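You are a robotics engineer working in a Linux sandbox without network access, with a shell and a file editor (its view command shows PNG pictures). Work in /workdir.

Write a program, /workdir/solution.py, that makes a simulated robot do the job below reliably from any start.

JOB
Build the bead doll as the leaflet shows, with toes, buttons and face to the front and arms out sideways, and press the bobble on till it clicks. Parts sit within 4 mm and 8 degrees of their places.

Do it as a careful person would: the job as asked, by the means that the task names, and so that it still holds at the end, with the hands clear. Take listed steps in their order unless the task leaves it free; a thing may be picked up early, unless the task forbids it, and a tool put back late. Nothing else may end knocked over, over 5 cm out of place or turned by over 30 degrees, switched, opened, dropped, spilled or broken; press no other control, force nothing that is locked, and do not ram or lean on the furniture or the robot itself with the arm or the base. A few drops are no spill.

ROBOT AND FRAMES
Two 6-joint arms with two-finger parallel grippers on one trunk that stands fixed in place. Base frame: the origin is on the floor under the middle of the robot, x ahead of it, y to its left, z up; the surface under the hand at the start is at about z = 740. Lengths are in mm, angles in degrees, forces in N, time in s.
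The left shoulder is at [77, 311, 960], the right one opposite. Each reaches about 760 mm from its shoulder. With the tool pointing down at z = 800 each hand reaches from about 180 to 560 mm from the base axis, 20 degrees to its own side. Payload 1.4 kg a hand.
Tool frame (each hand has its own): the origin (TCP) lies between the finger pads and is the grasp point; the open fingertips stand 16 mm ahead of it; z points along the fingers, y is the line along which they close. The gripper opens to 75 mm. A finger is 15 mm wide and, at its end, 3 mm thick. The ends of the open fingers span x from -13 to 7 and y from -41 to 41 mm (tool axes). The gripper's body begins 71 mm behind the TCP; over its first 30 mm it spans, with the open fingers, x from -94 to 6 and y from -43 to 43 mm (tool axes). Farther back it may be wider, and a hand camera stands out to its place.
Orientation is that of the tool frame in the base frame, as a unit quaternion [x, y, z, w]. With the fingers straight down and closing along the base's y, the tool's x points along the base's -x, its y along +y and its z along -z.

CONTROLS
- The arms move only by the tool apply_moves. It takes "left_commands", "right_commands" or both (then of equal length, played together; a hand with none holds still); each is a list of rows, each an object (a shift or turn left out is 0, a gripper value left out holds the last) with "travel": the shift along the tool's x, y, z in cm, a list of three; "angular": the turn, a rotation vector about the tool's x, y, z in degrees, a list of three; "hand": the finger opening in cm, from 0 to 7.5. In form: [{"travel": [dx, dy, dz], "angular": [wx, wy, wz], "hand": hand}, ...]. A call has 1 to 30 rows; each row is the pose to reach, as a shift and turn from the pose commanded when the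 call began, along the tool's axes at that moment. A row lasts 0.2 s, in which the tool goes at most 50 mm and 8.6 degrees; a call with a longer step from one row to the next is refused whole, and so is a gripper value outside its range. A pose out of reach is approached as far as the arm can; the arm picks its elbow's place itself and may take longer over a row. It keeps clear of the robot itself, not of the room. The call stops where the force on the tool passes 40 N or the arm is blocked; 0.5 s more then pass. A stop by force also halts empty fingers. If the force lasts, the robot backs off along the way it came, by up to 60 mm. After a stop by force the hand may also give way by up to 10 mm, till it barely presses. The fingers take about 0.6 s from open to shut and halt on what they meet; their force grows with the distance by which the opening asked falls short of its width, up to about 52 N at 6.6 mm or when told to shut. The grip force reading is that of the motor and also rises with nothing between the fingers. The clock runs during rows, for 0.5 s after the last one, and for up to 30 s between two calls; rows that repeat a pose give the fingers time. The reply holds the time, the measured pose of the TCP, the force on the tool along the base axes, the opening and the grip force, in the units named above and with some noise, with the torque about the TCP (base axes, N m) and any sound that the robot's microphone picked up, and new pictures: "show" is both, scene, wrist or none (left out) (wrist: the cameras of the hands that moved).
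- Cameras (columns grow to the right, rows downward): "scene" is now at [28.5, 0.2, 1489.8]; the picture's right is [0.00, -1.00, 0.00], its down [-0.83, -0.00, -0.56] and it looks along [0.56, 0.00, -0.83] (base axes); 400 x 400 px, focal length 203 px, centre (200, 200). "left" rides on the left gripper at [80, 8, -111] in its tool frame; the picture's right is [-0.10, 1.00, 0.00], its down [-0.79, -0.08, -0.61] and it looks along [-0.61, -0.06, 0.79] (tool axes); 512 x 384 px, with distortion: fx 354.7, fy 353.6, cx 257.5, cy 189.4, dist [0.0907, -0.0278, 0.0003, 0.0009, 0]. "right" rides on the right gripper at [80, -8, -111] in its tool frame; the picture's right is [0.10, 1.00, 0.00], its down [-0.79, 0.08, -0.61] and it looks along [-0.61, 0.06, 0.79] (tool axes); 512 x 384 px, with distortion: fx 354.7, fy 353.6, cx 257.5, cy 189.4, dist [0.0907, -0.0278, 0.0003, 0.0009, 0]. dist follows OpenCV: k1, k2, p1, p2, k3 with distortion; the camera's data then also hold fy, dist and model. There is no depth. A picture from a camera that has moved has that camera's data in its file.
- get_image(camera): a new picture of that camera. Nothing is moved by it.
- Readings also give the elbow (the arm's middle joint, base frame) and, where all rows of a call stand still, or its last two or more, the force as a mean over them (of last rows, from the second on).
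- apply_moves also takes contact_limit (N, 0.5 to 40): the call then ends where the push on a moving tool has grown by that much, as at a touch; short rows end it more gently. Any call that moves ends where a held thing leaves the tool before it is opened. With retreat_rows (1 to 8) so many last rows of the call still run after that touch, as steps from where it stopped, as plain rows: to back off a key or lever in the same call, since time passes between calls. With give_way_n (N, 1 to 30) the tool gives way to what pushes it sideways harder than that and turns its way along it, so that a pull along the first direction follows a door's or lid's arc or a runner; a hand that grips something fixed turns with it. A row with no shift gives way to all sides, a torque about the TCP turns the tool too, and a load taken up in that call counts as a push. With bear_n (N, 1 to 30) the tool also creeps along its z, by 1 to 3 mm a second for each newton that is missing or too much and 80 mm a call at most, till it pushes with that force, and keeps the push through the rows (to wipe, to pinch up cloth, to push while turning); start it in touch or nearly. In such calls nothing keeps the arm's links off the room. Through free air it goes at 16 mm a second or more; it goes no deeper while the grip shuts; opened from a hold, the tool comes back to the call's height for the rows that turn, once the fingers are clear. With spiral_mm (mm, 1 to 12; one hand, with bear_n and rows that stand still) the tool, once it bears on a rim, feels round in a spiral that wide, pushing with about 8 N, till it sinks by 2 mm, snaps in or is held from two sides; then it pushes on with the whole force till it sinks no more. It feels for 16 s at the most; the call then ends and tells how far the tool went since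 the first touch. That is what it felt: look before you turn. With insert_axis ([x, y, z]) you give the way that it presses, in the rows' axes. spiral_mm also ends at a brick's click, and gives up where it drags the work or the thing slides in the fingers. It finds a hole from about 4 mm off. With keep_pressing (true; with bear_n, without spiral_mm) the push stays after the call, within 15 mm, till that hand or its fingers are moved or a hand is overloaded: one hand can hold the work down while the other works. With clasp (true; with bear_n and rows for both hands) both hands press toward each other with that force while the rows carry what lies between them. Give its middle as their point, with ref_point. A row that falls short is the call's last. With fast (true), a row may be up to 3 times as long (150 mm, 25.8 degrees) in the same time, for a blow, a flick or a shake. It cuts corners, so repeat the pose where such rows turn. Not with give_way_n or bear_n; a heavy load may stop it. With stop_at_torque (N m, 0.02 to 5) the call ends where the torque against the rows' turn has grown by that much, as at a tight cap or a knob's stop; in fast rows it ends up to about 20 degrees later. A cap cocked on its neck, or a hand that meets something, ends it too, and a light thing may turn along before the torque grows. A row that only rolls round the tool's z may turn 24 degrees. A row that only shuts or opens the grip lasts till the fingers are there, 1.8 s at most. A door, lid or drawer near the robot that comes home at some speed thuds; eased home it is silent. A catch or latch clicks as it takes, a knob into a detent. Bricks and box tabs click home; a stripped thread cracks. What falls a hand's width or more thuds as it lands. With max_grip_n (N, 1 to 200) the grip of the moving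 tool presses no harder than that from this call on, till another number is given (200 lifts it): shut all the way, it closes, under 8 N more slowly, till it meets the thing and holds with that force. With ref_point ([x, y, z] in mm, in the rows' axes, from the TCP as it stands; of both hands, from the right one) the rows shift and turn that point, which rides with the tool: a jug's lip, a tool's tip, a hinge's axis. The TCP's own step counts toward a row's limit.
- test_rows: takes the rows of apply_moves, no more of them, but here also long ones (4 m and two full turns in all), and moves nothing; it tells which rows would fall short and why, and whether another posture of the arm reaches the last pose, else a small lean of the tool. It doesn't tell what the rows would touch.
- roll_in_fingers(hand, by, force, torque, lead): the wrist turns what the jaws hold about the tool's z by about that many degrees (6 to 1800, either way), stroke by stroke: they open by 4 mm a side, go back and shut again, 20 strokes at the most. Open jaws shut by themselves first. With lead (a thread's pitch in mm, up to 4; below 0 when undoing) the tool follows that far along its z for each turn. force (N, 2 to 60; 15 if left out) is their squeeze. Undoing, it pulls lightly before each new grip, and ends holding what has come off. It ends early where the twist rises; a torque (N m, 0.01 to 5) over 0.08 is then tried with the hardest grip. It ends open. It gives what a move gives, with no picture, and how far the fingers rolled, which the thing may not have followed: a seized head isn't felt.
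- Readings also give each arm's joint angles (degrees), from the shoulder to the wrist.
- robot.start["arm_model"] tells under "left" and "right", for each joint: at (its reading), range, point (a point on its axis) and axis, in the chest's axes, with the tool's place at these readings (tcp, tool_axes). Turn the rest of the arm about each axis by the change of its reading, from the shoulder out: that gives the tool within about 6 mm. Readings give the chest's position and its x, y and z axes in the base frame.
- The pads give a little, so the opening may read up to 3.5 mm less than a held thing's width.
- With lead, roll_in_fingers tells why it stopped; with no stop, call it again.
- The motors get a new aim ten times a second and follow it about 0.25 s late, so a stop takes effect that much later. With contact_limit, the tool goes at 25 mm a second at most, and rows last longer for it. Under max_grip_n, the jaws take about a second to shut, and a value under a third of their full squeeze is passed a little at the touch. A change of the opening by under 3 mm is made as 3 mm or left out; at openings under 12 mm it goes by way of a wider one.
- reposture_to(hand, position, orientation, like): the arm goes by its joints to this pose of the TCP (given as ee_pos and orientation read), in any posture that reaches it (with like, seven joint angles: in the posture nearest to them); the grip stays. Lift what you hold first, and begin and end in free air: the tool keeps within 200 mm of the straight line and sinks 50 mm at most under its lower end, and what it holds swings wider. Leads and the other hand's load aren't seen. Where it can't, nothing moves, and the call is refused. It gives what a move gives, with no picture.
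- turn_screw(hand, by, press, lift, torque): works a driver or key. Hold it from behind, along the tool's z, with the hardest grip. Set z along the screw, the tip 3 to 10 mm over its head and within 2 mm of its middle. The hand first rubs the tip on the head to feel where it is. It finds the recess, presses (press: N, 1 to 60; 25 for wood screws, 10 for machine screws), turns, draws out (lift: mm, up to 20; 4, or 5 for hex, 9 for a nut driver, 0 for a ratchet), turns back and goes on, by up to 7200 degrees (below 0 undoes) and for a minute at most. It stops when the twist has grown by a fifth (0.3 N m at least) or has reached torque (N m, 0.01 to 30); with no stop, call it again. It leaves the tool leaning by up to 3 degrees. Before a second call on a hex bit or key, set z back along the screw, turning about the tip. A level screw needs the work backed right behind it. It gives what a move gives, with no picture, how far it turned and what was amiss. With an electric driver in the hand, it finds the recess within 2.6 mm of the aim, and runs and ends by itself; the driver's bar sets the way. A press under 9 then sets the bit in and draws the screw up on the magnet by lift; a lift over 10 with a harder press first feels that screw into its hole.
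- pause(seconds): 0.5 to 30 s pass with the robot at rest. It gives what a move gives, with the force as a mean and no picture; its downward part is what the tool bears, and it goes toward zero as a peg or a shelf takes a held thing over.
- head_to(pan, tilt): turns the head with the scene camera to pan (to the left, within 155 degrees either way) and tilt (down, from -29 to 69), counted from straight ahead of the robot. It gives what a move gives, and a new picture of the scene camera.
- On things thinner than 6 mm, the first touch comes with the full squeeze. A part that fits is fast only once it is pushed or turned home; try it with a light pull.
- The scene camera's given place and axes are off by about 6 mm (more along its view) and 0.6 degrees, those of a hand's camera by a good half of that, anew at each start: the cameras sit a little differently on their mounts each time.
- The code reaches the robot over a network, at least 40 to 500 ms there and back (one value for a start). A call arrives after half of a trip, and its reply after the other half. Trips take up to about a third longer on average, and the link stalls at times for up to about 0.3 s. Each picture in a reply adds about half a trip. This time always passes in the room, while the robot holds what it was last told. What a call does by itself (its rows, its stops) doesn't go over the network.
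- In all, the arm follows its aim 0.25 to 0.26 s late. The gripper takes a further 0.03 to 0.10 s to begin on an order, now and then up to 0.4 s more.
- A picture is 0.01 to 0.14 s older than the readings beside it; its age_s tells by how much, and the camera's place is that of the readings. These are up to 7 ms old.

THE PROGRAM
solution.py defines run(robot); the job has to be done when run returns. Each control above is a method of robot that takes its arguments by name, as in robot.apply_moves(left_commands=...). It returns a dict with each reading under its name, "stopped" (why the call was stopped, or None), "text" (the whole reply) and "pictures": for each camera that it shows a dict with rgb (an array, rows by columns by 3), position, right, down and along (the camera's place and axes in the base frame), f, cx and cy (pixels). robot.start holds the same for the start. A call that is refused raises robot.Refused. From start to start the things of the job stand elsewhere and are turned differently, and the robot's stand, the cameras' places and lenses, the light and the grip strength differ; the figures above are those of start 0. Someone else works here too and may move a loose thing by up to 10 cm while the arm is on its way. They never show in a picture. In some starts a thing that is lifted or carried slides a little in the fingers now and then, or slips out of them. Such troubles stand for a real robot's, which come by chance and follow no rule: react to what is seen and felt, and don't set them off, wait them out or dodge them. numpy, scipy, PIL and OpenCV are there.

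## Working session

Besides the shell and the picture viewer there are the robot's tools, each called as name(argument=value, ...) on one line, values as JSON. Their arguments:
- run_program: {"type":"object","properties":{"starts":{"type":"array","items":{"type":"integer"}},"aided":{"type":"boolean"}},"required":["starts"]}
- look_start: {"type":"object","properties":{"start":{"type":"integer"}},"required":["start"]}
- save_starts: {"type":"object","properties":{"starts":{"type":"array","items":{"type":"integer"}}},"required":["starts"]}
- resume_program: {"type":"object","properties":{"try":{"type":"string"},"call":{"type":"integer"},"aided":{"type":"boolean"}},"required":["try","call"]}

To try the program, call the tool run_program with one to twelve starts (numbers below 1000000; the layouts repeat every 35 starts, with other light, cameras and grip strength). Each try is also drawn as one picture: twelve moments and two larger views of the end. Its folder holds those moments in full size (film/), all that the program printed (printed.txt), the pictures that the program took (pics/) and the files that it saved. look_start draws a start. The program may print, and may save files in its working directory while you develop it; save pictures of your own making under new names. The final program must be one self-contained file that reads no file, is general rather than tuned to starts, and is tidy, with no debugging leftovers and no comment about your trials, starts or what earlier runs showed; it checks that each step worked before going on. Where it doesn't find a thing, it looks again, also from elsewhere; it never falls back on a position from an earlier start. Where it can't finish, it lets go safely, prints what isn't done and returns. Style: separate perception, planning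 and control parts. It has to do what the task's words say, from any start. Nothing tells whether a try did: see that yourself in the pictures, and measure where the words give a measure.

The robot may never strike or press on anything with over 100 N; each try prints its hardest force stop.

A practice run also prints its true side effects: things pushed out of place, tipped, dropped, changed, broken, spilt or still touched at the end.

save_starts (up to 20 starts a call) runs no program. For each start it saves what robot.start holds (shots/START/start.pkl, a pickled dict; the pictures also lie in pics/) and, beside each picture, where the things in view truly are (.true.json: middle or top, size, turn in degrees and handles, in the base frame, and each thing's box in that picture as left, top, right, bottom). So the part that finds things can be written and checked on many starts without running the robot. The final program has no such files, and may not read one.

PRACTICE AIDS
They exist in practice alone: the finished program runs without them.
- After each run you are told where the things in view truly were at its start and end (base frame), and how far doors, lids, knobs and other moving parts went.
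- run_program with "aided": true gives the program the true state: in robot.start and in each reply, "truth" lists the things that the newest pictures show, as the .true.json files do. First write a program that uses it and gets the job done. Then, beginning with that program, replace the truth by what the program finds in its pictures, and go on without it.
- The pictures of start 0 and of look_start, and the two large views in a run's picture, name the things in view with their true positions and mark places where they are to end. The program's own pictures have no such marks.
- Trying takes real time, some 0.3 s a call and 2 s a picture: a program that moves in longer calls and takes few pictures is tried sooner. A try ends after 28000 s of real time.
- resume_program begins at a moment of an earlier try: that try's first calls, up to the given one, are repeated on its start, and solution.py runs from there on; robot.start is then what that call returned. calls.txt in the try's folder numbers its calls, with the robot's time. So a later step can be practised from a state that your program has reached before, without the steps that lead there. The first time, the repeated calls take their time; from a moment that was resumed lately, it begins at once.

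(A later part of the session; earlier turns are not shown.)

```bash
cd /workdir; cat w/dev.py; cat w/build.py; cat src/job.py
```

```text
import sys; sys.path.insert(0,'/workdir/w'); sys.path.insert(0,'/workdir/src')
import os,pickle,time,traceback,json,resource
from job import *
import hands as H
from tr import true_pose
from zoom import zoom
np.set_printoptions(precision=1,suppress=True,linewidth=220)
class Proxy:
    def __init__(s,robot): s.robot=robot; s.start=robot.start; s.Refused=robot.Refused; s.n=0; s.truth=robot.start.get('truth'); s.pics=0; s.last=robot.start; s.log=open('log.txt','w',buffering=1); s.calls=open('moves.txt','w',buffering=1); s.rec=open('replies.pkl','wb')
    def __getattr__(s,name):
        def call(**kw):
            s.n+=1
            r=getattr(s.robot,name)(**kw); s.last=r
            pickle.dump((s.n,name,{k:({c:{a:b for a,b in p.items() if a!='rgb'} for c,p in v.items()} if k=='pictures' and v else v) for k,v in r.items()}),s.rec); s.rec.flush()
            if r.get('pictures'): s.pics+=len(r['pictures']); s.truth=r.get('truth') or s.truth
            side='left' if 'left_commands' in kw or kw.get('hand')=='left' else 'right'
            print(s.n,name,side,len(kw.get(side+'_commands',[])),{k:v for k,v in kw.items() if 'commands' not in k},r.get(side+'_ee_pos'),r.get(side+'_force'),r.get(side+'_width'),r.get(side+'_finger_force'),r.get('stopped'),{k:v for k,v in r.items() if k not in s.start},file=s.calls)
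            return r
        return call
R=None
def say(*a): print(f'[{R.n}]',*a,file=R.log)
class P(pickle.Pickler):
    def persistent_id(s,o): return 'robot' if o is R else None
class U(pickle.Unpickler):
    def persistent_load(s,i): return R
def hp(T): return f"h{wrap(bearing(T[:3,1])-90):.0f}p{np.degrees(np.arctan2(-T[2,0],-T[2,2])):.0f}"
def truth_of(kind,near):
    c=[(np.linalg.norm(np.array(t['centre'])-near),i,t) for i,t in enumerate(R.truth or []) if true_pose(t)[0]==kind]
    return min(c)[2] if c else None
class Dev(Builder):
    focus=None
    def note(s,word,body=None,*more):
        if isinstance(body,list):
            for b in body: s.note(word,b,b not in more[0])
            return
        W=s.world; s.hands.sync(); out=''
        if body is not None:
            s.focus=body; T=W.pose_of(body); t=truth_of(body.kind,T[:3,3]); out=f"{body.kind} est {T[:3,3]} y{yaw_of(T):.1f} t{tilt_of(T):.1f}{'' if body.faced else ' unfaced'}"
            if t:
                TT=true_pose(t)[1]; out+=f" | true {TT[:3,3] if TT is not None else t['centre']} y{t['yaw']:.0f} t{t['tilt']}"
                if s.doll:
                    p=truth_of('plinth',T[:3,3])
                    if p and word in('hover','aligned','lowered','released','checked'): out+=f" | plinth est {s.doll.plinth.place[:2,3]} y{yaw_of(s.doll.plinth.place):.1f} true {p['centre'][:2]} y{p['yaw']:.0f} t{p['tilt']}"
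            if body.holder: out+=f" | w{s.arms[body.holder].opening:.1f} inhand {body.place[:3,3]}"
        if word=='plan' and more[0]:
            m=more[0]; g=m.grasp; out+=f" | {g.side} w{g.width} {hp(T@g.grip)}>{hp(m.place@g.grip)} cost {m.cost:.1f} drop {m.drop} to {m.place[:3,3]}"+(f" taker w{m.taker.width} {hp(m.place@m.taker.grip)}" if m.taker else ''); more=()
        if word=='plan' and more and not more[0] and not os.path.exists(f'none_{R.n}.pkl'):
            with open(f'none_{R.n}.pkl','wb') as f: P(f).dump(s)
        if word=='next':
            if more[0]==s.last_kind and not (more[0]=='arm' and not any(b.holder for b in W.bodies)): return
            if R.n!=s.saved_at:
                s.saved_at=R.n; s.last_kind=more[0]
                with open(f'state_{R.n}_{more[0]}.pkl','wb') as f: P(f).dump(s)
            say('=====',more[0],f'cpu {time.process_time():.0f} wall {time.time()-T0:.0f} pics {R.pics} mem {resource.getrusage(0).ru_maxrss//1024}')
            if more[0]==CFG.get('stop','never'): raise SystemExit
            return
        say(word,out,*more)
    last_kind=''; saved_at=-1
B=None
old=H.Hands.look
def look(s,side,*a,**k):
    S=old(s,side,*a,**k); b=B.focus
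    if b is not None and b.place is not None:
        z=zoom(S,apply(s.world.pose_of(b),middle_of(b.kind)[None])[0],55,330)
        if z is not None:
            cv2.putText(z,f"{R.n} {side[0]} {b.kind} "+(f"{S.fits[b].quality:.2f}" if b in S.fits else 'X'),(3,14),0,.5,(255,255,0)); os.makedirs('z',exist_ok=True); cv2.imwrite(f'z/{R.n:04d}.png',z[...,::-1])
    say('   look',side,' '.join(f"{o.kind[:4]}{S.fits[o].quality:.2f}".replace('0.','.') for o in S.fits),'MISS '+' '.join(o.kind for o in s.world.bodies if o.misses) if any(o.misses for o in s.world.bodies) else '')
    return S
H.Hands.look=look
def run(robot,cfg):
    global R,B,CFG,T0
    R=Proxy(robot); CFG=cfg; T0=time.time()
    try:
        if cfg.get('state'):
            B=U(open(cfg['state'],'rb')).load(); R.n=int(cfg['state'].split('state_')[1].split('_')[0])
        else:
            say('cpus',os.cpu_count(),len(os.sched_getaffinity(0))); B=Dev(R); B.survey()
        if cfg.get('do'): cfg['do'](B)
        else:
            B.build(); B.finish(); say('UNDONE',B.doll.undone()); print('undone',B.doll.undone())
    except SystemExit: pass
    except Exception: say(traceback.format_exc()); print(traceback.format_exc()[-300:])
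    say(f'END cpu {time.process_time():.0f} wall {time.time()-T0:.0f} pics {R.pics}')
import control
oldt=control.Arm.twitch
TW=open('twitch.txt','w',buffering=1) if 'runs' in os.getcwd() else None
def twitch(s,change,*a,**k):
    q=s.q.copy(); d=s.drag+s.boost+s.LOAD_DRAG*np.abs(s.chain.load(q)); r=oldt(s,change,*a,**k)
    if TW: print(R.n,SIDES.index(s.side),*np.r_[q,change,s.q-q,d.ravel()].round(3),file=TW)
    return r
control.Arm.twitch=twitch
import re,ast,sys
HEAD='''"""Builds the bead doll of the leaflet with two arms.

Perception  The parts are fitted as known shapes to the pictures of the hands' cameras. One Kalman filter
            holds the poses of all parts together with the errors of both arms.
Planning    Grips, lay-bys, hand-overs and free ways are searched on that estimate.
Control     The soft joints are led by their friction, and every step is checked by sight, feel or sound.

Lengths are in mm and angles in degrees.
"""
import heapq
from collections import namedtuple
from functools import cached_property, lru_cache

import cv2
import numpy as np
from scipy.spatial import ConvexHull, cKDTree
from scipy.spatial.distance import cdist
from scipy.spatial.transform import Rotation
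'''
parts=[open(f'/workdir/src/{n}.py').read().split('# ---- begin\n')[1].strip('\n') for n in 'geometry shapes vision world scene planning doll control hands job'.split()]
s=HEAD+'\n\n'+'\n\n\n'.join(parts)+'\n'
s=s.replace('    def note(self, *words):\n        pass\n\n','')
s=re.sub(r' *[^\n]*# DEV\n\n?','',s)
s=re.sub(r'\n *self\.note\([^\n]*','',s)
ast.parse(s); open(sys.argv[1] if len(sys.argv)>1 else '/workdir/solution.py','w').write(s); print(s.count('\n'),'lines',sum(len(l)>120 for l in s.split('\n')),'long')
from hands import *
# ---- begin
# ======================================================================================
# The job
# ======================================================================================
class Builder:
    GRIP_FORCE, FULL_GRIP, PRESS_FORCE = 30.0, 200.0, 27.0
    MOST_MOVES, MOST_TROUBLES, MOST_SEARCHES = 180, 12, 3
    INSPECTED = ("bodice", "arm", "head", "wig", "bobble")

    def __init__(self, robot):
        self.hands = Hands(robot)
        self.scene, self.world, self.arms = self.hands.scene, self.hands.world, self.hands.arms
        self.doll = self.attempt = None
        self.exits, self.searches = {}, 0

    def note(self, *words):
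        pass

    # ---------------------------------------------------------------- looking
    def survey(self):
        sightings = self.hands.first_survey()
        self.scene.calibrate(sightings)
        self.scene.take_stock(sightings)
        if self.scene.wanted():
            self.scene.take_stock(sightings, self.scene.wanted())
        self.hands.sync()
        if self.scene.wanted():
            self.search([], everywhere=True)
        if not self.world.of_kind("plinth"):
            raise Trouble("the plinth was not found")
        self.doll = Doll(self.world)

    def search(self, spots, everywhere):
        """Look for the missing parts round some spots, and then, if asked, all over the table."""
        self.note("search", None, self.scene.wanted(), spots)
        grid = [np.array([x, y, TABLE + 20]) for x in (270, 430, 590) for y in (-200, -40, 120, 280, 420)] * everywhere
        grid.sort(key=lambda spot: np.linalg.norm(spot - (spots or [(430, 100, TABLE)])[0]))
        visits = [(spot, near) for spot in spots for near in (220.0, 300.0)] + [(spot, 260.0) for spot in grid]
        sightings = []
        for spot, near in visits:
            for _ in range(2):
                across = spot - sightings[-1].camera[:3, 3] if sightings else None
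                sighting = self.hands.view(spot[None], near=near, across=across)
                sightings = sightings[-5:] + [sighting] * bool(sighting)
            wanted = self.scene.wanted()
            haunts = {kind: self.doll.haunts(kind) for kind in wanted} if self.doll else {}
            for body in self.scene.take_stock(sightings, wanted, haunts):
                self.note("found", body)
                if self.doll:
                    self.doll.adopt(body)
            self.hands.sync()
            if not self.scene.wanted():
                return

    def find(self, body, everywhere=True):
        """Look for a part that is not where it was."""
        body.misses, body.mounted, before = max(body.misses, 1), False, body.place
        self.search([apply(before, middle_of(body.kind)[None])[0]], everywhere)
        if body is not self.doll.plinth:
            self.doll.adopt(body)
        elif body.misses or np.linalg.norm(body.place[:2, 3] - before[:2, 3]) < 1e-3:
            body.mounted = True
        else:
            self.doll.follow_plinth(before)

    def examine(self, body):
        """Look at a part from new sides until it is sure where it stands and which way it faces."""
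        body.examined, around = True, turn(Z, np.arange(0.0, 360.0, 30.0))[:, :, 0]
        if body.kind == "bobble" and body.moved:
            self.find_hole(body)
        for views in range(4):
            if body.misses > 1 or (body.faced and body.confirmed and (views or not body.fallen)):
                return
            middle = apply(body.place, middle_of(body.kind)[None])
            offsets = np.reshape(body.seen_from, (-1, 3)) - middle
            known = (np.exp(3 * unit(offsets) @ around.T) / np.linalg.norm(offsets, axis=1)[:, None] ** 2).sum(0)
            self.hands.view(middle, facing=around[known.argmin()])

    def find_hole(self, body):
        """A bobble that has been moved may lie any way up. Look all round it for its hole."""
        centre, votes = pose(middle_of(body.kind)), np.zeros(len(ROLLS))
        self.world.loosen([body], spread_of(1.0, 1.5, 0, 0))
        for facing in (X, Y, -X, -Y, None):
            facing = -ROLLS[votes.argmax(), :, 2] if facing is None else facing
            sighting = self.hands.view((body.place @ centre)[None, :3, 3], facing=facing, near=160.0)
            votes += sighting.hole_votes(body) if sighting and body in sighting.fits else 0
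        self.note("hole", body, votes.max())
        if votes.max() > 3:
            self.world.reframe(body, centre @ pose(axes=body.place[:3, :3].T @ ROLLS[votes.argmax()]) @ inverse(centre))
            self.world.loosen([body], spread_of(0, 0, 5, 5), body.place @ centre)
            body.fallen = True

    def inspect(self, bodies):
        """Look at some of the doll's parts from its front, or at an arm from its side. Return those not seen."""
        unseen, facing = set(bodies), self.doll.front
        if [body.kind for body in bodies] == ["arm"]:
            facing = facing + 2 * bodies[0].place[:3, 0]
        for body in bodies:
            body.examined = True
            self.world.loosen([body], spread_of(0, 0, 0, 4.0 if body.kind == "head" else 2.5), body.place)
        for angle in (0, 50, -50) if bodies else ():
            targets = np.array([apply(body.place, middle_of(body.kind)[None])[0] for body in unseen])
            sighting = self.hands.view(targets, facing=turn(Z, angle) @ facing, near=150.0 + np.ptp(targets[:, 2]))
            unseen = {body for body in unseen if not (sighting and body in sighting.fits and body.faced)}
            if not unseen:
                break
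        self.note("checked", list(bodies), unseen)
        return unseen

    def review(self):
        """Look the whole doll over."""
        for kinds in (("shoe", "bodice"), ("head", "wig", "hat", "bobble")):
            self.inspect([part for part in self.doll.parts if part.kind in kinds])
        for arm in self.world.of_kind("arm"):
            self.inspect([arm])

    def check_load(self, body, slip=1.0):
        """See where a carried part now sits in the fingers."""
        self.feel_load(body)
        self.doll.carried(body, slip)
        sighting = self.hands.look(body.holder)
        for wider in (1.0, 2.5):
            if body not in sighting.fits and body.misses:
                pads = self.hands.tool(body.holder) @ pose(PAD)
                self.world.loosen([body], spread_of(2.5, 2.5, 6, 6) * wider ** 2, pads)
                self.scene.take_in([sighting])
        return sighting

    def feel_load(self, body):
        if self.arms[body.holder].opening < max(1.2, 0.4 * body.width - 2):
            self.doll.dropped(body)
            raise Trouble(f"the {body.kind} has slipped out of the fingers")

    # ---------------------------------------------------------------- taking a part
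    def fetch(self, body, grasp):
        """Close a hand on a part, where it stands or where the other hand holds it."""
        hands, side, arm = self.hands, grasp.side, self.arms[grasp.side]

        def target(distance=0.0):
            hands.sync()
            return shifted(self.world.pose_of(body) @ grasp.grip, out * distance)

        def recheck(last_chance=False):
            seen.append(body in hands.look(side).fits)
            if last_chance and not (any(seen) or body.mounted or body.holder or body.misses):
                hands.view(apply(body.place, middle_of(body.kind)[None]), opposite(side))
                hands.park(opposite(side))
            step = step_between(planned, target())
            if (body.misses and not body.holder) or np.linalg.norm(step[:3]) > 12 or np.linalg.norm(step[3:]) > 14:
                raise Trouble(f"the {body.kind} is not as it was")

        planned, seen = self.world.pose_of(body) @ grasp.grip, []
        self.attempt, body.misses = (body, side, planned), 0
        if body.holder:
            out, clear = -planned[:3, 2], Relay.STAND_OFF - HOVER
            arm.set_fingers(min(OPEN, grasp.width + Relay.SLACK))
            hands.go_to(side, target(Relay.STAND_OFF))
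        else:
            hands.park(opposite(side))
            out, clear = hands.way_out(side, body, planned, grasp.width)
< truncated lines 279-301 >
...e Trouble(f"the fingers did not close round the {body.kind}")
        del self.exits[side]
        body.lay = body.lay if body.holder else body.place[:3, :3]
        self.doll.grasped(body, side, apply(grasp.grip, PAD[None])[0], grasp.width)
        self.check_load(body, 0.3)
        self.note("closed", body)

    def lift(self, body):
        """Take a held part up off the table or off its peg, and out from under the robot's stand."""
        hands, side, stop = self.hands, body.holder, self.doll.departure(body)
        body.aloft, above = not stop.peg, shifted(hands.tool(side), Z * stop.rise)
        overhang = STAND.corners[:, 0].max() + 8 - apply(stop.place, skin_points(body.kind))[:, 0].min()
        if stop.peg and stop.peg[0].kind == "rest":
            self.ease_off(body, stop.peg[0])
        elif not stop.peg and overhang > 0:
            for ahead in (0, overhang):
                hands.glide(side, shifted(above, X * ahead + Z * (9 - stop.rise)), body.place[:3, 3], across=3.0)
            above = shifted(above, X * overhang)
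        hands.glide(side, above, body.place[:3, 3], across=1.0 if stop.peg else 3.0)
        body.aloft = True
        self.check_load(body)
        self.note("lifted", body)

    def ease_off(self, body, rest):
        """Raise an arm a little on its post. If it binds there and takes the light rest along, put both back."""
        hands, side, tool = self.hands, body.holder, self.hands.tool(body.holder)
        relative = inverse(rest.place) @ self.world.pose_of(body)
        hands.glide(side, shifted(tool, 8 * Z), body.place[:3, 3], stride=5.0)
        self.world.loosen([rest], spread_of(1.5, 2.0, 3.0, 2.0))
        hands.look(side)
        raised = (rest.place @ relative)[2, 3] - TABLE - relative[2, 3]
        self.note("eased", rest, raised)
        self.doll.landed(rest, pose(TABLE * Z))
        if raised > 3.5 or rest.misses:
            hands.glide(side, tool, body.place[:3, 3], stride=5.0)
            self.world.loosen([rest], spread_of(2.0, 0, 0, 3.0))
            self.release(body, rest, upright(relative[:3, 3], yaw_of(relative)))
            raise Trouble("the arm binds on its post")

    def hand_over(self, body, move):
        hands, giver = self.hands, body.holder
        self.attempt = body, giver, move.place @ move.grasp.grip
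        hands.park(opposite(giver))
        hands.go_to(giver, move.place @ inverse(body.place))
        self.check_load(body)
        self.fetch(body, move.taker)
        self.exits[giver] = hands.tool(giver) @ pose(-Z * Relay.STAND_OFF)
        self.arms[giver].set_fingers(min(OPEN, move.grasp.width + Relay.SLACK))
        self.back_out(giver)
        hands.park(giver)
        self.check_load(body)
        self.note("handed over", body)

    # ---------------------------------------------------------------- leaving a part
    def deliver(self, body, move):
        """Bring a held part to a stop, and let it go there."""
        hands, side = self.hands, body.holder
        support, tip = move.stop.peg or (None, 0.0)
        relative = inverse(support.place) @ move.place if support else move.place
        mouth = MOUTHS.get(body.kind, 0.0)

        def tool_at(height):
            seat = support.place @ relative @ pose(Z * height) if support else shifted(relative, Z * height)
            return seat @ inverse(body.place)

        def hole():
            return apply(body.place, mouth * Z[None])[0]

        self.attempt, self.arms[side].heard = (body, side, tool_at(0)), ""
        if body.aloft:
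            hands.park(opposite(side))
            hands.go_to(side, tool_at(move.stop.rise))
            self.check_load(body)
            self.note("hover", body)
            if support:
                self.thread(body, support, tip - mouth, tool_at, hole)
        body.aloft = False
        try:
            hands.glide(side, tool_at(move.drop + 2.5), hole())
            self.check_load(body, 0.5)
            gap, leeway = (1.8, 1.6) if support else (1.0, 1.0)
            hands.settle(side, tool_at(move.drop + gap), hole(), 1.0, leeway, 1.2)
        except Trouble:
            self.note("held up", body)
            if not body.holder or not (support and self.doll.departure(body).shares_peg(move.stop)):
                raise
        self.note("lowered", body)
        if body.kind == "bobble" and support:
            self.press(body)
        self.release(body, support, relative)

    def thread(self, body, support, tip, tool_at, hole):
        """Put a part's hole over the tip of a peg, with the free hand's camera watching from the side."""
        hands, side = self.hands, body.holder

        def watch():
            sightings = [self.check_load(body, 0.4)] + [hands.look(opposite(side)) for _ in range(bool(watched))]
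            return any(part in sighting.fits for sighting in sightings for part in self.doll.parts)

        hands.glide(side, tool_at(tip + 8), hole(), stride=15.0, across=1.5)
        point = apply(tool_at(tip), hole()[None])[0]
        sight = point - self.world.arms[side].camera()[:3, 3]
        watched = hands.view(point + np.outer([-12, 0, 12], Z), opposite(side), across=sight)
        if self.doll.plinth.misses > 1 and not (watched and support in watched.fits):
            raise Trouble("the plinth is not where it was")
        body.aloft = False
        for attempt in range(6):
            hands.settle(side, tool_at(tip + 3.5), hole(), 1.0, 1.5, 1.2)
            if not watch():
                self.doll.plinth.misses += 2
                raise Trouble("the plinth is not where it was")
            hands.settle(side, tool_at(tip + 2), hole(), 0.7, 1.5, 1.0)
            self.note("aligned", body)
            threaded = tool_at(max(tip - 9, 2.5))
            try:
                hands.glide(side, threaded, hole(), stride=4.0)
            except Trouble:
                self.feel_load(body)
                self.note("wiggle", body)
                self.arms[side].wiggle(hands.posture(side, threaded), 1.5 + 0.3 * attempt)
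            if watched:
                self.doll.carried(body, 0.5)
                hands.look(opposite(side))
            else:
                self.check_load(body, 0.5)
            offset = (inverse(tool_at(tip) @ body.place) @ self.world.pose_of(body))[:3, 3]
            self.note("entered", body, offset)
            if offset[2] < -4.5 and np.hypot(*offset[:2]) < 4:
                return hands.park(opposite(side))
            self.doll.rocked()
            hands.glide(side, shifted(hands.tool(side), Z * (4 - offset[2])), hole(), across=2.0)
        raise Trouble(f"the {body.kind} does not go onto its peg")

    def press(self, body):
        """Push the bobble home."""
        arm = self.arms[body.holder]
        if "snap" not in arm.heard:
            arm.set_fingers(0, self.FULL_GRIP)
            arm.press(body.place[:3, 3], self.PRESS_FORCE, "snap")
            self.hands.sync()
        self.doll.clicked = "snap" in arm.heard
        self.note("pressed", body, arm.heard)

    def release(self, body, support, relative):
        hands, side, arm = self.hands, body.holder, self.arms[body.holder]
        tool = hands.tool(side)
        out, clear = hands.way_out(side, body, tool, body.width)
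        self.exits[side] = shifted(tool, out * (clear + HOVER))
        opening = hands.widest(side, [tool, shifted(tool, out * clear / 2)], body.width)
        self.doll.released(body, support, relative)
        arm.set_fingers(opening, self.GRIP_FORCE)
        self.back_out(side)
        arm.set_fingers(hands.widest(side, [hands.tool(side)], arm.opening, most=25.0))
        seen = body in hands.look(side).fits
        self.note("released", body)
        if not support:
            body.misses, body.examined, body.seen_from = body.misses + (not seen), False, body.seen_from[-2:]
        elif (not seen or body.kind in self.INSPECTED) and self.inspect([body]) and body.misses:
            self.find(body)

    def leave_on_peg(self, body, seat):
        """Let go of a part that cannot be brought to its seat in this grip. Lifting it might take others along."""
        support, yaw = seat.peg[0], yaw_of(inverse(seat.place) @ self.world.pose_of(body))
        self.release(body, support, inverse(support.place) @ seat.place @ upright((0, 0, 0), yaw))
        raise Trouble(f"the {body.kind} cannot be set right in this grip")

    def back_out(self, side):
        """Draw an empty hand away from the parts, along the way that it came or that was chosen for it."""
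        hands, goal = self.hands, self.exits.pop(side)
        tool = hands.tool(side)
        way = goal[:3, 3] - tool[:3, 3]
        length = np.linalg.norm(way)
        if length > HOVER:
            hands.glide(side, shifted(tool, way * (length - HOVER + 3) / length), PAD, across=1.5)
        hands.glide(side, shifted(tool, way), PAD, stride=25.0, across=3.0)

    # ---------------------------------------------------------------- the steps
    def set_aside(self, body):
        """Put a part down at a free place on the table."""
        for _ in range(2 - bool(body.holder)):
            if body.holder and not body.aloft:
                self.lift(body)
            move = self.doll.plan_aside(body, self.hands.parking)
            self.note("plan", body, move)
            if move is None:
                if body.loose and body.fallen:
                    self.attempt = body, None, np.eye(4)
                    self.find(body, everywhere=False)
                raise Trouble(f"there is no way to put the {body.kind} aside")
            if body.holder:
                self.deliver(body, move)
            else:
                self.fetch(body, move.grasp)

    def advance(self, bodies):
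        """Make the next move with one of the parts of a step."""
        body = bodies[0]
        if body.mounted and not body.examined:
            return self.inspect([body])
        if body.loose:
            if body.lost:
                return self.find(body)
            if not body.examined:
                return self.examine(body)
            if self.doll.burden(body):
                return self.set_aside(self.doll.burden(body))
            if body.kind == "arm" and body.seat is None and len(bodies) == 2 and not bodies[1].lost:
                return self.doll.allot(bodies, self.hands.parking)
        body.corrections += body.mounted
        move = self.doll.plan(body, self.hands.parking)
        self.note("plan", body, move)
        resting, seats = body.holder and not body.aloft, self.doll.own_seats(body)
        if resting and not seats:
            self.lift(body)
        elif move and not body.holder:
            self.fetch(body, move.grasp)
        elif move:
            (self.hand_over if move.taker else self.deliver)(body, move)
        elif resting:
            self.leave_on_peg(body, seats[0])
        elif body.mounted:
            obstacle = self.doll.stray(body.kind) or self.doll.cover(body)
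            if obstacle:
                body.corrections -= 0.5
                self.set_aside(obstacle)
        else:
            self.attempt, body.examined = (body, None, np.eye(4)), False
            obstacle = body if body.holder else self.doll.neighbour(body)
            if obstacle:
                self.set_aside(obstacle)
            raise Trouble(f"no way was found to move the {body.kind}")

    def recover(self):
        """After trouble: get the empty hands clear, and note what was lost."""
        self.hands.sync()
        for side in list(self.exits):
            self.back_out(side)
        for body in filter(None, map(self.world.held_by, SIDES)):
            self.feel_load(body)

    def tend_strays(self, kind, bodies):
        """Deal with what is in the way of the next step: a wrong part in a hand, or things that have been moved.
        A wrong part may wait in one hand while the other sets right what is on the doll already."""
        held = [body for body in self.world.bodies if body.holder]
        stray = self.doll.stray(kind)
        if stray and bodies and (bodies[0].mounted or (bodies[0].holder and not bodies[0].aloft)):
            if not stray.aloft:
                self.lift(stray)
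            self.hands.park(stray.holder)
        elif stray:
            self.set_aside(stray)
        elif self.doll.plinth.misses > 1 and (not held or held[0].aloft):
            self.find(self.doll.plinth)
            self.doll.plinth.misses = 0
        elif not held:
            for body in self.world.bodies:
                if body.misses > 1 and (body.mounted or body.kind != kind) and not body.sought:
                    body.sought = True
                    if body.loose or (self.inspect([body]) and body.misses > 2):
                        self.find(body, everywhere=False)

    def build(self):
        """Work until every part sits in its place, or until trying again is of no use."""
        last_kind = ""
        for _ in range(self.MOST_MOVES):
            try:
                self.recover()
                self.tend_strays(*self.doll.next_kind())
                kind, bodies = self.doll.next_kind()
                self.note("next", None, kind)
                fresh, last_kind = kind != last_kind, kind
                if fresh and kind in ("bobble", None):
                    self.review()
                elif kind is None:
                    return
                elif bodies and not bodies[0].lost:
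                    self.advance(bodies)
                elif self.searches == self.MOST_SEARCHES:
                    return print(f"The {kind} cannot be found.")
                else:
                    self.find(bodies[0]) if bodies else self.search([], everywhere=True)
                    self.searches = (self.searches + 1) * (kind in self.scene.wanted())
            except Trouble as trouble:
                self.note("trouble", None, trouble)
                if self.attempt:
                    body, *grasp = self.attempt
                    body.troubles.append(grasp)
                    if len(body.troubles) > self.MOST_TROUBLES:
                        return print(f"Giving up: {trouble}.")

    def finish(self):
        """Put down what is still held, and take both hands out of the way."""
        for side in SIDES:
            for action in (self.recover, lambda: self.world.held_by(side) and self.set_aside(self.world.held_by(side)),
                           lambda: self.hands.park(side)):
                try:
                    action()
                except Trouble as trouble:
                    print(f"While tidying up: {trouble}.")


def run(robot):
    builder = Builder(robot)
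    try:
        builder.survey()
        builder.build()
    except Trouble as trouble:
        print(f"Stopped: {trouble}.")
    builder.finish()
    undone = builder.doll.undone() if builder.doll else list(STEP_OF)
    print(f"Not done: {', '.join(undone)}." if undone else "The doll is built and the bobble has clicked.")
```

```bash
cd /workdir; cat src/doll.py; nproc; ls runs | tail -5
```

```text
from planning import *
# ---- begin
# ======================================================================================
# Planning, part 3: where the parts belong, and where they may be put down on the way
# ======================================================================================
# The leaflet's steps: the part, the part whose peg it goes on, its place there, and the height of the peg's tip.
Step = namedtuple("Step", "kind support sideways height tip")
STEPS = [Step("shoe", "plinth", 15, 16.0, 85), Step("stocking", "plinth", 15, 31.0, 85),
         Step("skirt", "plinth", 0, 66.7, 85), Step("flounce", "skirt", 0, 40.2, 175),
         Step("sash", "skirt", 0, 55.2, 175), Step("bodice", "skirt", 0, 64.2, 175),
         Step("arm", "bodice", 27, 19.8, 34.1), Step("ruff", "skirt", 0, 100.0, 175),
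         Step("head", "skirt", 0, 107.5, 175), Step("wig", "skirt", 0, 113.2, 175),
         Step("hat", "skirt", 0, 146.8, 175), Step("bobble", "skirt", 0, 164.5, 175)]
STEP_OF = {step.kind: step for step in STEPS}
# How far up in a hollow part its hole begins.
MOUTHS = {"wig": 26.0}
HOVER = 22.0


class Doll:
    def __init__(self, world):
        self.world, self.clicked = world, False
        self.plinth = world.of_kind("plinth")[0]
        if self.plinth.place[0, 1] < 0:
            world.spin(self.plinth, 180.0, 2.0)
        self.plinth.mounted = True
        on_table = [body.place[:2, 3] for body in world.bodies] + [(300, 0), (400, -50), (400, 100)]
        self.table_top = ConvexHull(on_table).equations

    @property
    def parts(self):
        return [self.plinth] + [body for body in self.world.bodies if body.mounted and body is not self.plinth]

    @property
    def front(self):
        return -self.plinth.place[:3, 1]

    def seats(self, kind):
        """The places for a kind of part, each as a stop."""
        step = STEP_OF[kind]
        support = self.world.of_kind(step.support)[0]
        to_front = wrap(yaw_of(self.plinth.place) - yaw_of(support.place))
        free_fall = 0 if KINDS[kind].period or kind == "bobble" else 60
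        places = [upright((sign * step.sideways, 0, step.height), to_front + 180.0 * (kind == "arm" and sign < 0))
                  for sign in ((-1, 1) if step.sideways else (0,))]
        tip = step.tip - step.height
        return [Stop(support.place @ place, tip + HOVER, drop=free_fall, peg=(support, tip)) for place in places]

    def misfit(self, body):
        """How far a part is from the nearest of its seats: sideways, upwards and in yaw."""
        offset = min((inverse(seat.place) @ self.world.pose_of(body) for seat in self.seats(body.kind)),
                     key=lambda offset: np.linalg.norm(offset[:2, 3]))
        period = KINDS[body.kind].period
        yaw = (yaw_of(offset) + body.front + period / 2) % period - period / 2 if period else 0.0
        return np.hypot(*offset[:2, 3]), offset[2, 3], yaw

    def sits(self, body, height=4.0, angle=8.0):
        if not body.mounted or (body.kind == "bobble" and not self.clicked):
            return False
        _, above, yaw = self.misfit(body)
        return abs(above) < height and abs(yaw) < angle

    def next_kind(self):
        """The first kind in the leaflet's order that wants work. A covered part is set right less readily."""
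        for number, step in enumerate(STEPS):
            covered = {part.kind for part in self.parts} & {later.kind for later in STEPS[number + 1:]} - {"arm"}
            bodies = self.world.of_kind(step.kind)
            wanting = [body for body in bodies if not body.mounted
                       or (body.corrections < 4 and not self.sits(body, *((3.6, 6.0) if covered else (2.8, 4.0))))]
            wanting.sort(key=lambda body: (not body.holder, not body.mounted, body.misses, -body.urgency))
            if wanting or len(bodies) < KINDS[step.kind].count:
                return step.kind, wanting
        return None, []

    def undone(self):
        return [kind for kind in STEP_OF if sum(map(self.sits, self.world.of_kind(kind))) < KINDS[kind].count]

    def goals(self, body):
        """The seats that no other part has taken, for each way round that the part may sit."""
        taken = [other.place[:2, 3] for other in self.world.of_kind(body.kind) if other.mounted and other is not body]
        turns = (0.0, 180.0) if KINDS[body.kind].period == 180 else (0.0,)
        return [Stop(seat.place @ upright((0, 0, 0), angle - body.front), seat.rise, drop=seat.drop, peg=seat.peg)
                for seat in self.seats(body.kind) if all(np.linalg.norm(seat.place[:2, 3] - at) > 10 for at in taken)
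                for angle in turns]

    def own_seats(self, body):
        """The goals on the peg that a part is on already."""
        return [goal for goal in self.goals(body) if goal.shares_peg(self.departure(body))]

    def haunts(self, kind):
        """Poses on the doll's pegs in which a part that was let go over them may have come to rest."""
        if not any(body.mounted for body in self.world.of_kind(STEP_OF[kind].support if kind in STEP_OF else None)):
            return []
        yaws = np.arange(0.0, 360.0, 30.0) if kind in SHAPED else [0.0]
        return [seat.place @ upright((0, 0, height), yaw) for seat in self.seats(kind)
                for height in np.arange(0, seat.peg[1], 7.0) for yaw in (yaws if height < 10 else [0.0])]

    def departure(self, body):
        """A part's present pose as a stop, with the height it must be lifted to come off a peg."""
        place, leeway = self.world.pose_of(body), 12.0 if body.mounted or (body.holder and body.pegged) else 4.5
        pegs = [(self.plinth, (0,) if body.kind == "skirt" else (-15, 15), 85)]
        for kind, sideways, tip in (("rest", (-26, 26), 65), ("bodice", (-27, 27), 34.1), ("skirt", (0,), 175)):
            pegs += [(support, sideways, tip) for support in self.world.of_kind(kind) if support is not body]
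        for support, sideways, tip in pegs:
            x, y, z = (inverse(self.world.pose_of(support)) @ place)[:3, 3]
            threaded = 5 < z < tip - MOUTHS.get(body.kind, 0) - 3 and tilt_of(place) < 25
            if threaded and np.hypot(np.abs(x - np.array(sideways)).min(), y) < leeway:
                return Stop(place, tip - z + HOVER, peg=(support, tip - z))
        return Stop(place)

    def adopt(self, body):
        """A part that was found anew belongs to the doll if it is on one of the pegs that are meant for it."""
        if body.kind in STEP_OF and any(support.mounted for support in self.world.of_kind(STEP_OF[body.kind].support)):
            body.mounted = any(self.departure(body).shares_peg(seat) for seat in self.seats(body.kind))

    def follow_plinth(self, before):
        """The plinth was found at a new place, and what stands on it has gone along."""
        self.plinth.mounted, off = True, wrap(yaw_of(before) - yaw_of(self.plinth.place))
        self.world.spin(self.plinth, *((180.0 * (abs(off) > 90), 2.0) if self.plinth.faced else (off, 10.0)))
        self.plinth.faced = True
        for body in self.parts[1:]:
            body.place, body.misses = self.plinth.place @ inverse(before) @ body.place, 0
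        self.world.loosen(self.parts, spread_of(2, 0.02, 0.02, 5))

    def grasped(self, body, side, centre, width):
        """The fingers have closed on a part, and have pushed that point of it to their middle."""
        body.aloft, body.pegged = bool(body.holder), body.mounted
        if body.holder:
            self.world.transfer(body, None)
        tool, before = self.world.arms[side].tool(), body.place
        spread = spread_of(1.0, 0.5, 4.0, 8.0) if body.fallen and not body.aloft else spread_of(0.4, 0.3, 0.6, 3.5)
        self.world.loosen([body], spread, pose(apply(body.place, centre[None])[0]))
        self.world.transfer(body, side)
        self.world.loosen([body], np.diag([0, 3.0, 0, 1.0, 0, 1.0]) ** 2, tool @ pose(PAD))
        self.world.constrain(lambda place: apply(place, centre[None])[0, 1:2], [body], [0.3])
        if body.pegged and body.kind == "arm":
            self.world.constrain(lambda place: (tool @ place - before)[:2, 3], [body], [0.7, 0.7])
        body.mounted, body.width = False, width

    def carried(self, body, slip):
        """A held part may have slid between the pads."""
        spread = np.diag([1.0, 0.1, 1.0, 0.3, 1.5, 0.5]) ** 2 * slip ** 2
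        self.world.loosen([body], spread, self.world.arms[body.holder].tool() @ pose(PAD))

    def dropped(self, body):
        self.world.put(body, upright((*self.world.pose_of(body)[:2, 3], TABLE)), spread_of(1, 1, 1, 1))
        body.misses = 3

    def released(self, body, support, relative):
        """A part has been let go, and has sunk to its place on a peg or on the table."""
        world = self.world
        world.transfer(body, None)
        body.fallen = bool(tilt_of(body.place) > 25 or (body.kind == "arm" and not support))
        body.mounted, body.sought = bool(support and support.mounted), False
        world.loosen([body], spread_of(2.0, 30.0, 2.0 if body.fallen else max(2.0, tilt_of(body.place)), 2.5))
        if support:
            self.rocked()
            relative = relative @ pose(axes=turn(Y, 3.5 * (body.kind == "arm")))
            world.constrain(lambda own, base: step_between(base @ relative, own)[:5],
                            [body, support], [0.5, 0.5, 1.5, 1.0, 1.2])
            for arm in [part for part in self.parts if part.kind == "arm" and body.kind == "bodice"]:
                world.loosen([arm], spread_of(0, 0, 0, 15), body.place)
                world.constrain(lambda own, base: (inverse(base) @ own)[1:2, 3], [arm, body], [0.7])
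        else:
            self.landed(body, relative if body.fallen else pose(TABLE * Z))
            world.loosen([body], spread_of(4, 0, 0, 8) * body.fallen)

    def landed(self, body, like):
        """A part rests on the table, as high and as tilted as this pose."""
        self.world.constrain(lambda own: np.r_[own[2, 3] - like[2, 3], (own[2, :3] - like[2, :3])[:2] * 57],
                             [body], [2, 8, 8] if body.fallen else [0.15, 0.15, 0.15])

    def rocked(self):
        """Work on the doll may have shifted it, leant its spindle, and turned its beads."""
        self.world.loosen(self.parts, spread_of(0.8, 0.02, 0.02, 0.6))
        upper = [part for part in self.parts if part.kind not in ("plinth", "shoe", "stocking")]
        torso = [part for part in upper if part.kind in ("bodice", "arm")]
        for group, spread in ((upper, spread_of(0.3, 0.1, 0.5, 0.5)), (torso, spread_of(0, 0, 0, 2.5))):
            if group:
                self.world.loosen(group, spread, self.world.of_kind("skirt")[0].place)
        for part in self.parts[1:]:
            self.world.loosen([part], spread_of(0.15, 0.05, 0.2, 1.0), part.place)
            part.votes, part.examined = 0.3 * part.votes, False

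    def spots(self, body, count=5):
        """Free places on the table, spread over where the hands reach well."""
        grid = np.stack(np.meshgrid(np.arange(230.0, 600.0, 15.0), np.arange(-260.0, 400.0, 15.0)), -1).reshape(-1, 2)
        grid = grid[(grid @ self.table_top[:, :2].T + self.table_top[:, 2]).max(1) < -5]
        others = [apply(other.place, skin_points(other.kind))[:, :2] for other in self.world.bodies
                  if other is not body and not other.holder]
        room = cKDTree(np.vstack(others)).query(grid)[0] - np.linalg.norm(skin_points(body.kind)[:, :2], axis=1).max()
        room = np.minimum(room, np.linalg.norm(grid - self.plinth.place[:2, 3], axis=1) - 100)
        merit, spots = np.where(room > 8, np.minimum(room, 40) - np.abs(grid[:, 0] - 370) / 12, -np.inf), []
        while len(spots) < count and np.isfinite(merit.max()):
            spots.append(grid[merit.argmax()])
            merit[np.linalg.norm(grid - spots[-1], axis=1) < 85] = -np.inf
        return spots

    def lay_bys(self, body):
        """Stops on the table where a part can be left and gripped anew. An arm cannot stand, and is laid down."""
        if body.kind == "arm":
            lying = pose(axes=body.lay if body.holder else body.place[:3, :3]) @ pose(-middle_of("arm"))
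            ways = [(shifted(lying, Z * (1 - apply(lying, skin_points("arm"))[:, 2].min())), 3.0)] * body.fallen
            ways += [(shifted(way, Z), 2.0) for way in attitudes("arm")[1:3]]
        elif body.kind == "bobble" and body.fallen:
            rolled = pose(Z * 10.2, turn(Y, np.array([60.0, 90.0, 120.0]))) @ pose(-middle_of("bobble"))
            ways = [(np.eye(4), 0.0)] + [(way, 2.0) for way in rolled]
        else:
            ways = [(np.eye(4), 0.0)]
            ways += [(way, 2.0) for way in attitudes(body.kind)[1:] if body.fallen and 70 < tilt_of(way) < 110]
        return [Stop(upright((*spot, TABLE), yaw) @ way, cost=cost) for spot in self.spots(body) for way, cost in ways
                for yaw in (np.arange(0.0, 360.0, 30.0) if KINDS[body.kind].period or cost else [0.0])]

    def stray(self, kind):
        """A part in a hand that is not of this kind, if there is any."""
        return next((body for body in self.world.bodies if body.holder and body.kind != kind), None)

    def burden(self, body):
        """A fallen part that lies on this one, if there is any."""
        cloud = apply(body.place, skin_points(body.kind))
        for other in self.world.bodies:
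            if other.fallen and other is not body and not (other.holder or other.misses or body.mounted):
                points = apply(other.place, skin_points(other.kind))
                if points[:, 2].mean() > cloud[:, 2].mean() and cKDTree(cloud[:, :2]).query(points[:, :2])[0].min() < 3:
                    return other

    def cover(self, body):
        """The topmost bead, if it keeps the fingers from the bodice, the head or the wig and can be taken off."""
        top = max((part for part in self.parts if part.kind != "arm"), key=lambda part: part.place[2, 3])
        if body.kind in ("bodice", "head", "wig") and top is not body and top.kind != "bobble":
            return top

    def neighbour(self, body):
        """The nearest loose part that may be in the fingers' way, if there is any."""
        distances = {other: np.linalg.norm(other.place[:2, 3] - body.place[:2, 3]) for other in self.world.bodies
                     if other is not body and other.kind in STEP_OF and other.loose and not other.misses
                     and (other.fallen or other.kind != "arm")}
        return min((other for other in distances if distances[other] < 110), key=distances.get, default=None)

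    def plan_aside(self, body, parking):
        """The move that puts a part down at a free place; at need just as it is held, or any way up."""
        stops = [stop for stop in self.lay_bys(body)
                 if body.holder or np.linalg.norm(stop.place[:2, 3] - body.place[:2, 3]) > 60]
        if not body.holder:
            move, beds = None, [other for other in self.world.bodies if self.burden(other) is body]
            for bed in [None, *beds] if stops else ():
                if not move or move.cost > 9:
                    move = Journey(self.world, body, self.departure(body), stops, parking, bed).solve()
            return move
        for axes, cost in ((self.world.arms[body.holder].tool()[:3, :3], 20.0), (tool_axes(0, 25), 35.0)):
            held = pose(axes=axes @ body.place[:3, :3])
            held = shifted(held, Z * (1 - apply(held, skin_points(body.kind))[:, 2].min()))
            stops += [Stop(upright((*spot, TABLE), yaw) @ held, cost=cost, drop=24.0)
                      for spot in self.spots(body) for yaw in np.arange(0.0, 360.0, 30.0)]
        return Journey(self.world, body, None, stops, parking).solve() if stops else None

    def allot(self, bodies, parking):
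        """Give each of two parts the seat that makes their moves cheapest; the harder one is to go first."""
        moves = [[self.best_move(body, [goal], parking) for goal in self.goals(body)] for body in bodies]
        costs = np.array([[move.cost if move else 100.0 for move in row] for row in moves])
        crossed = int(costs[0, 1] + costs[1, 0] < costs[0, 0] + costs[1, 1])
        for number, body in enumerate(bodies):
            body.seat = number ^ crossed
            body.urgency = costs[number, body.seat] % 100

    def best_move(self, body, goals, parking):
        """The first move to one of some goals: directly if that is easy, else by lay-bys or from hand to hand."""
        journey = Journey(self.world, body, None if body.holder else self.departure(body), goals, parking)
        moves = [journey.solve()]
        if (not moves[0] or moves[0].cost > Journey.LEG + 2) and body.kind != "arm":
            journey.add(self.lay_bys(body))
            moves.append(journey.solve())
        if not self.stray(body.kind) and (not moves[-1] or moves[-1].cost > 2 * Journey.LEG + 2):
            moves.append(Relay(journey).solve())
        if not any(moves) and body.kind == "arm":
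            journey.add(self.lay_bys(body))
            moves.append(journey.solve())
        return min(filter(None, moves), key=lambda move: move.cost, default=None)

    def plan(self, body, parking):
        """The next move of a part towards its seat. One that is on its peg already is turned or lowered there,
        and a fallen bobble, or a head that hides its face, is first stood on the table."""
        if body.fallen and (body.kind == "bobble" or (body.kind == "head" and not body.faced)):
            return self.best_move(body, [stop for stop in self.lay_bys(body) if not stop.cost], parking)
        goals = self.goals(body)
        own = [Stop(goal.place, 0.0, drop=goal.drop, peg=goal.peg) for goal in self.own_seats(body)]
        if own:
            journey = Journey(self.world, body, None if body.holder else Stop(body.place, 0.0), own, parking)
            if KINDS[body.kind].period == 360:
                journey.add([Stop(own[0].place @ upright((0, 0, 0), yaw), 0.0, peg=own[0].peg)
                             for yaw in range(30, 360, 30)])
            return journey.solve()
        allotted = body.seat is not None and len(goals) == 2 and self.best_move(body, [goals[body.seat]], parking)
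        return allotted or self.best_move(body, goals, parking)
2
040_start278
040_start281
040_start287
040_start313
040_start322
```

```bash
cd /workdir; cmp solution.py w/sol_039.py && cat > solution.py <<'E'
import sys; sys.path.insert(0,'/workdir/w'); import dev
def run(robot): dev.run(robot, dict(stop='sash'))
E
```

```text
(no output)
```

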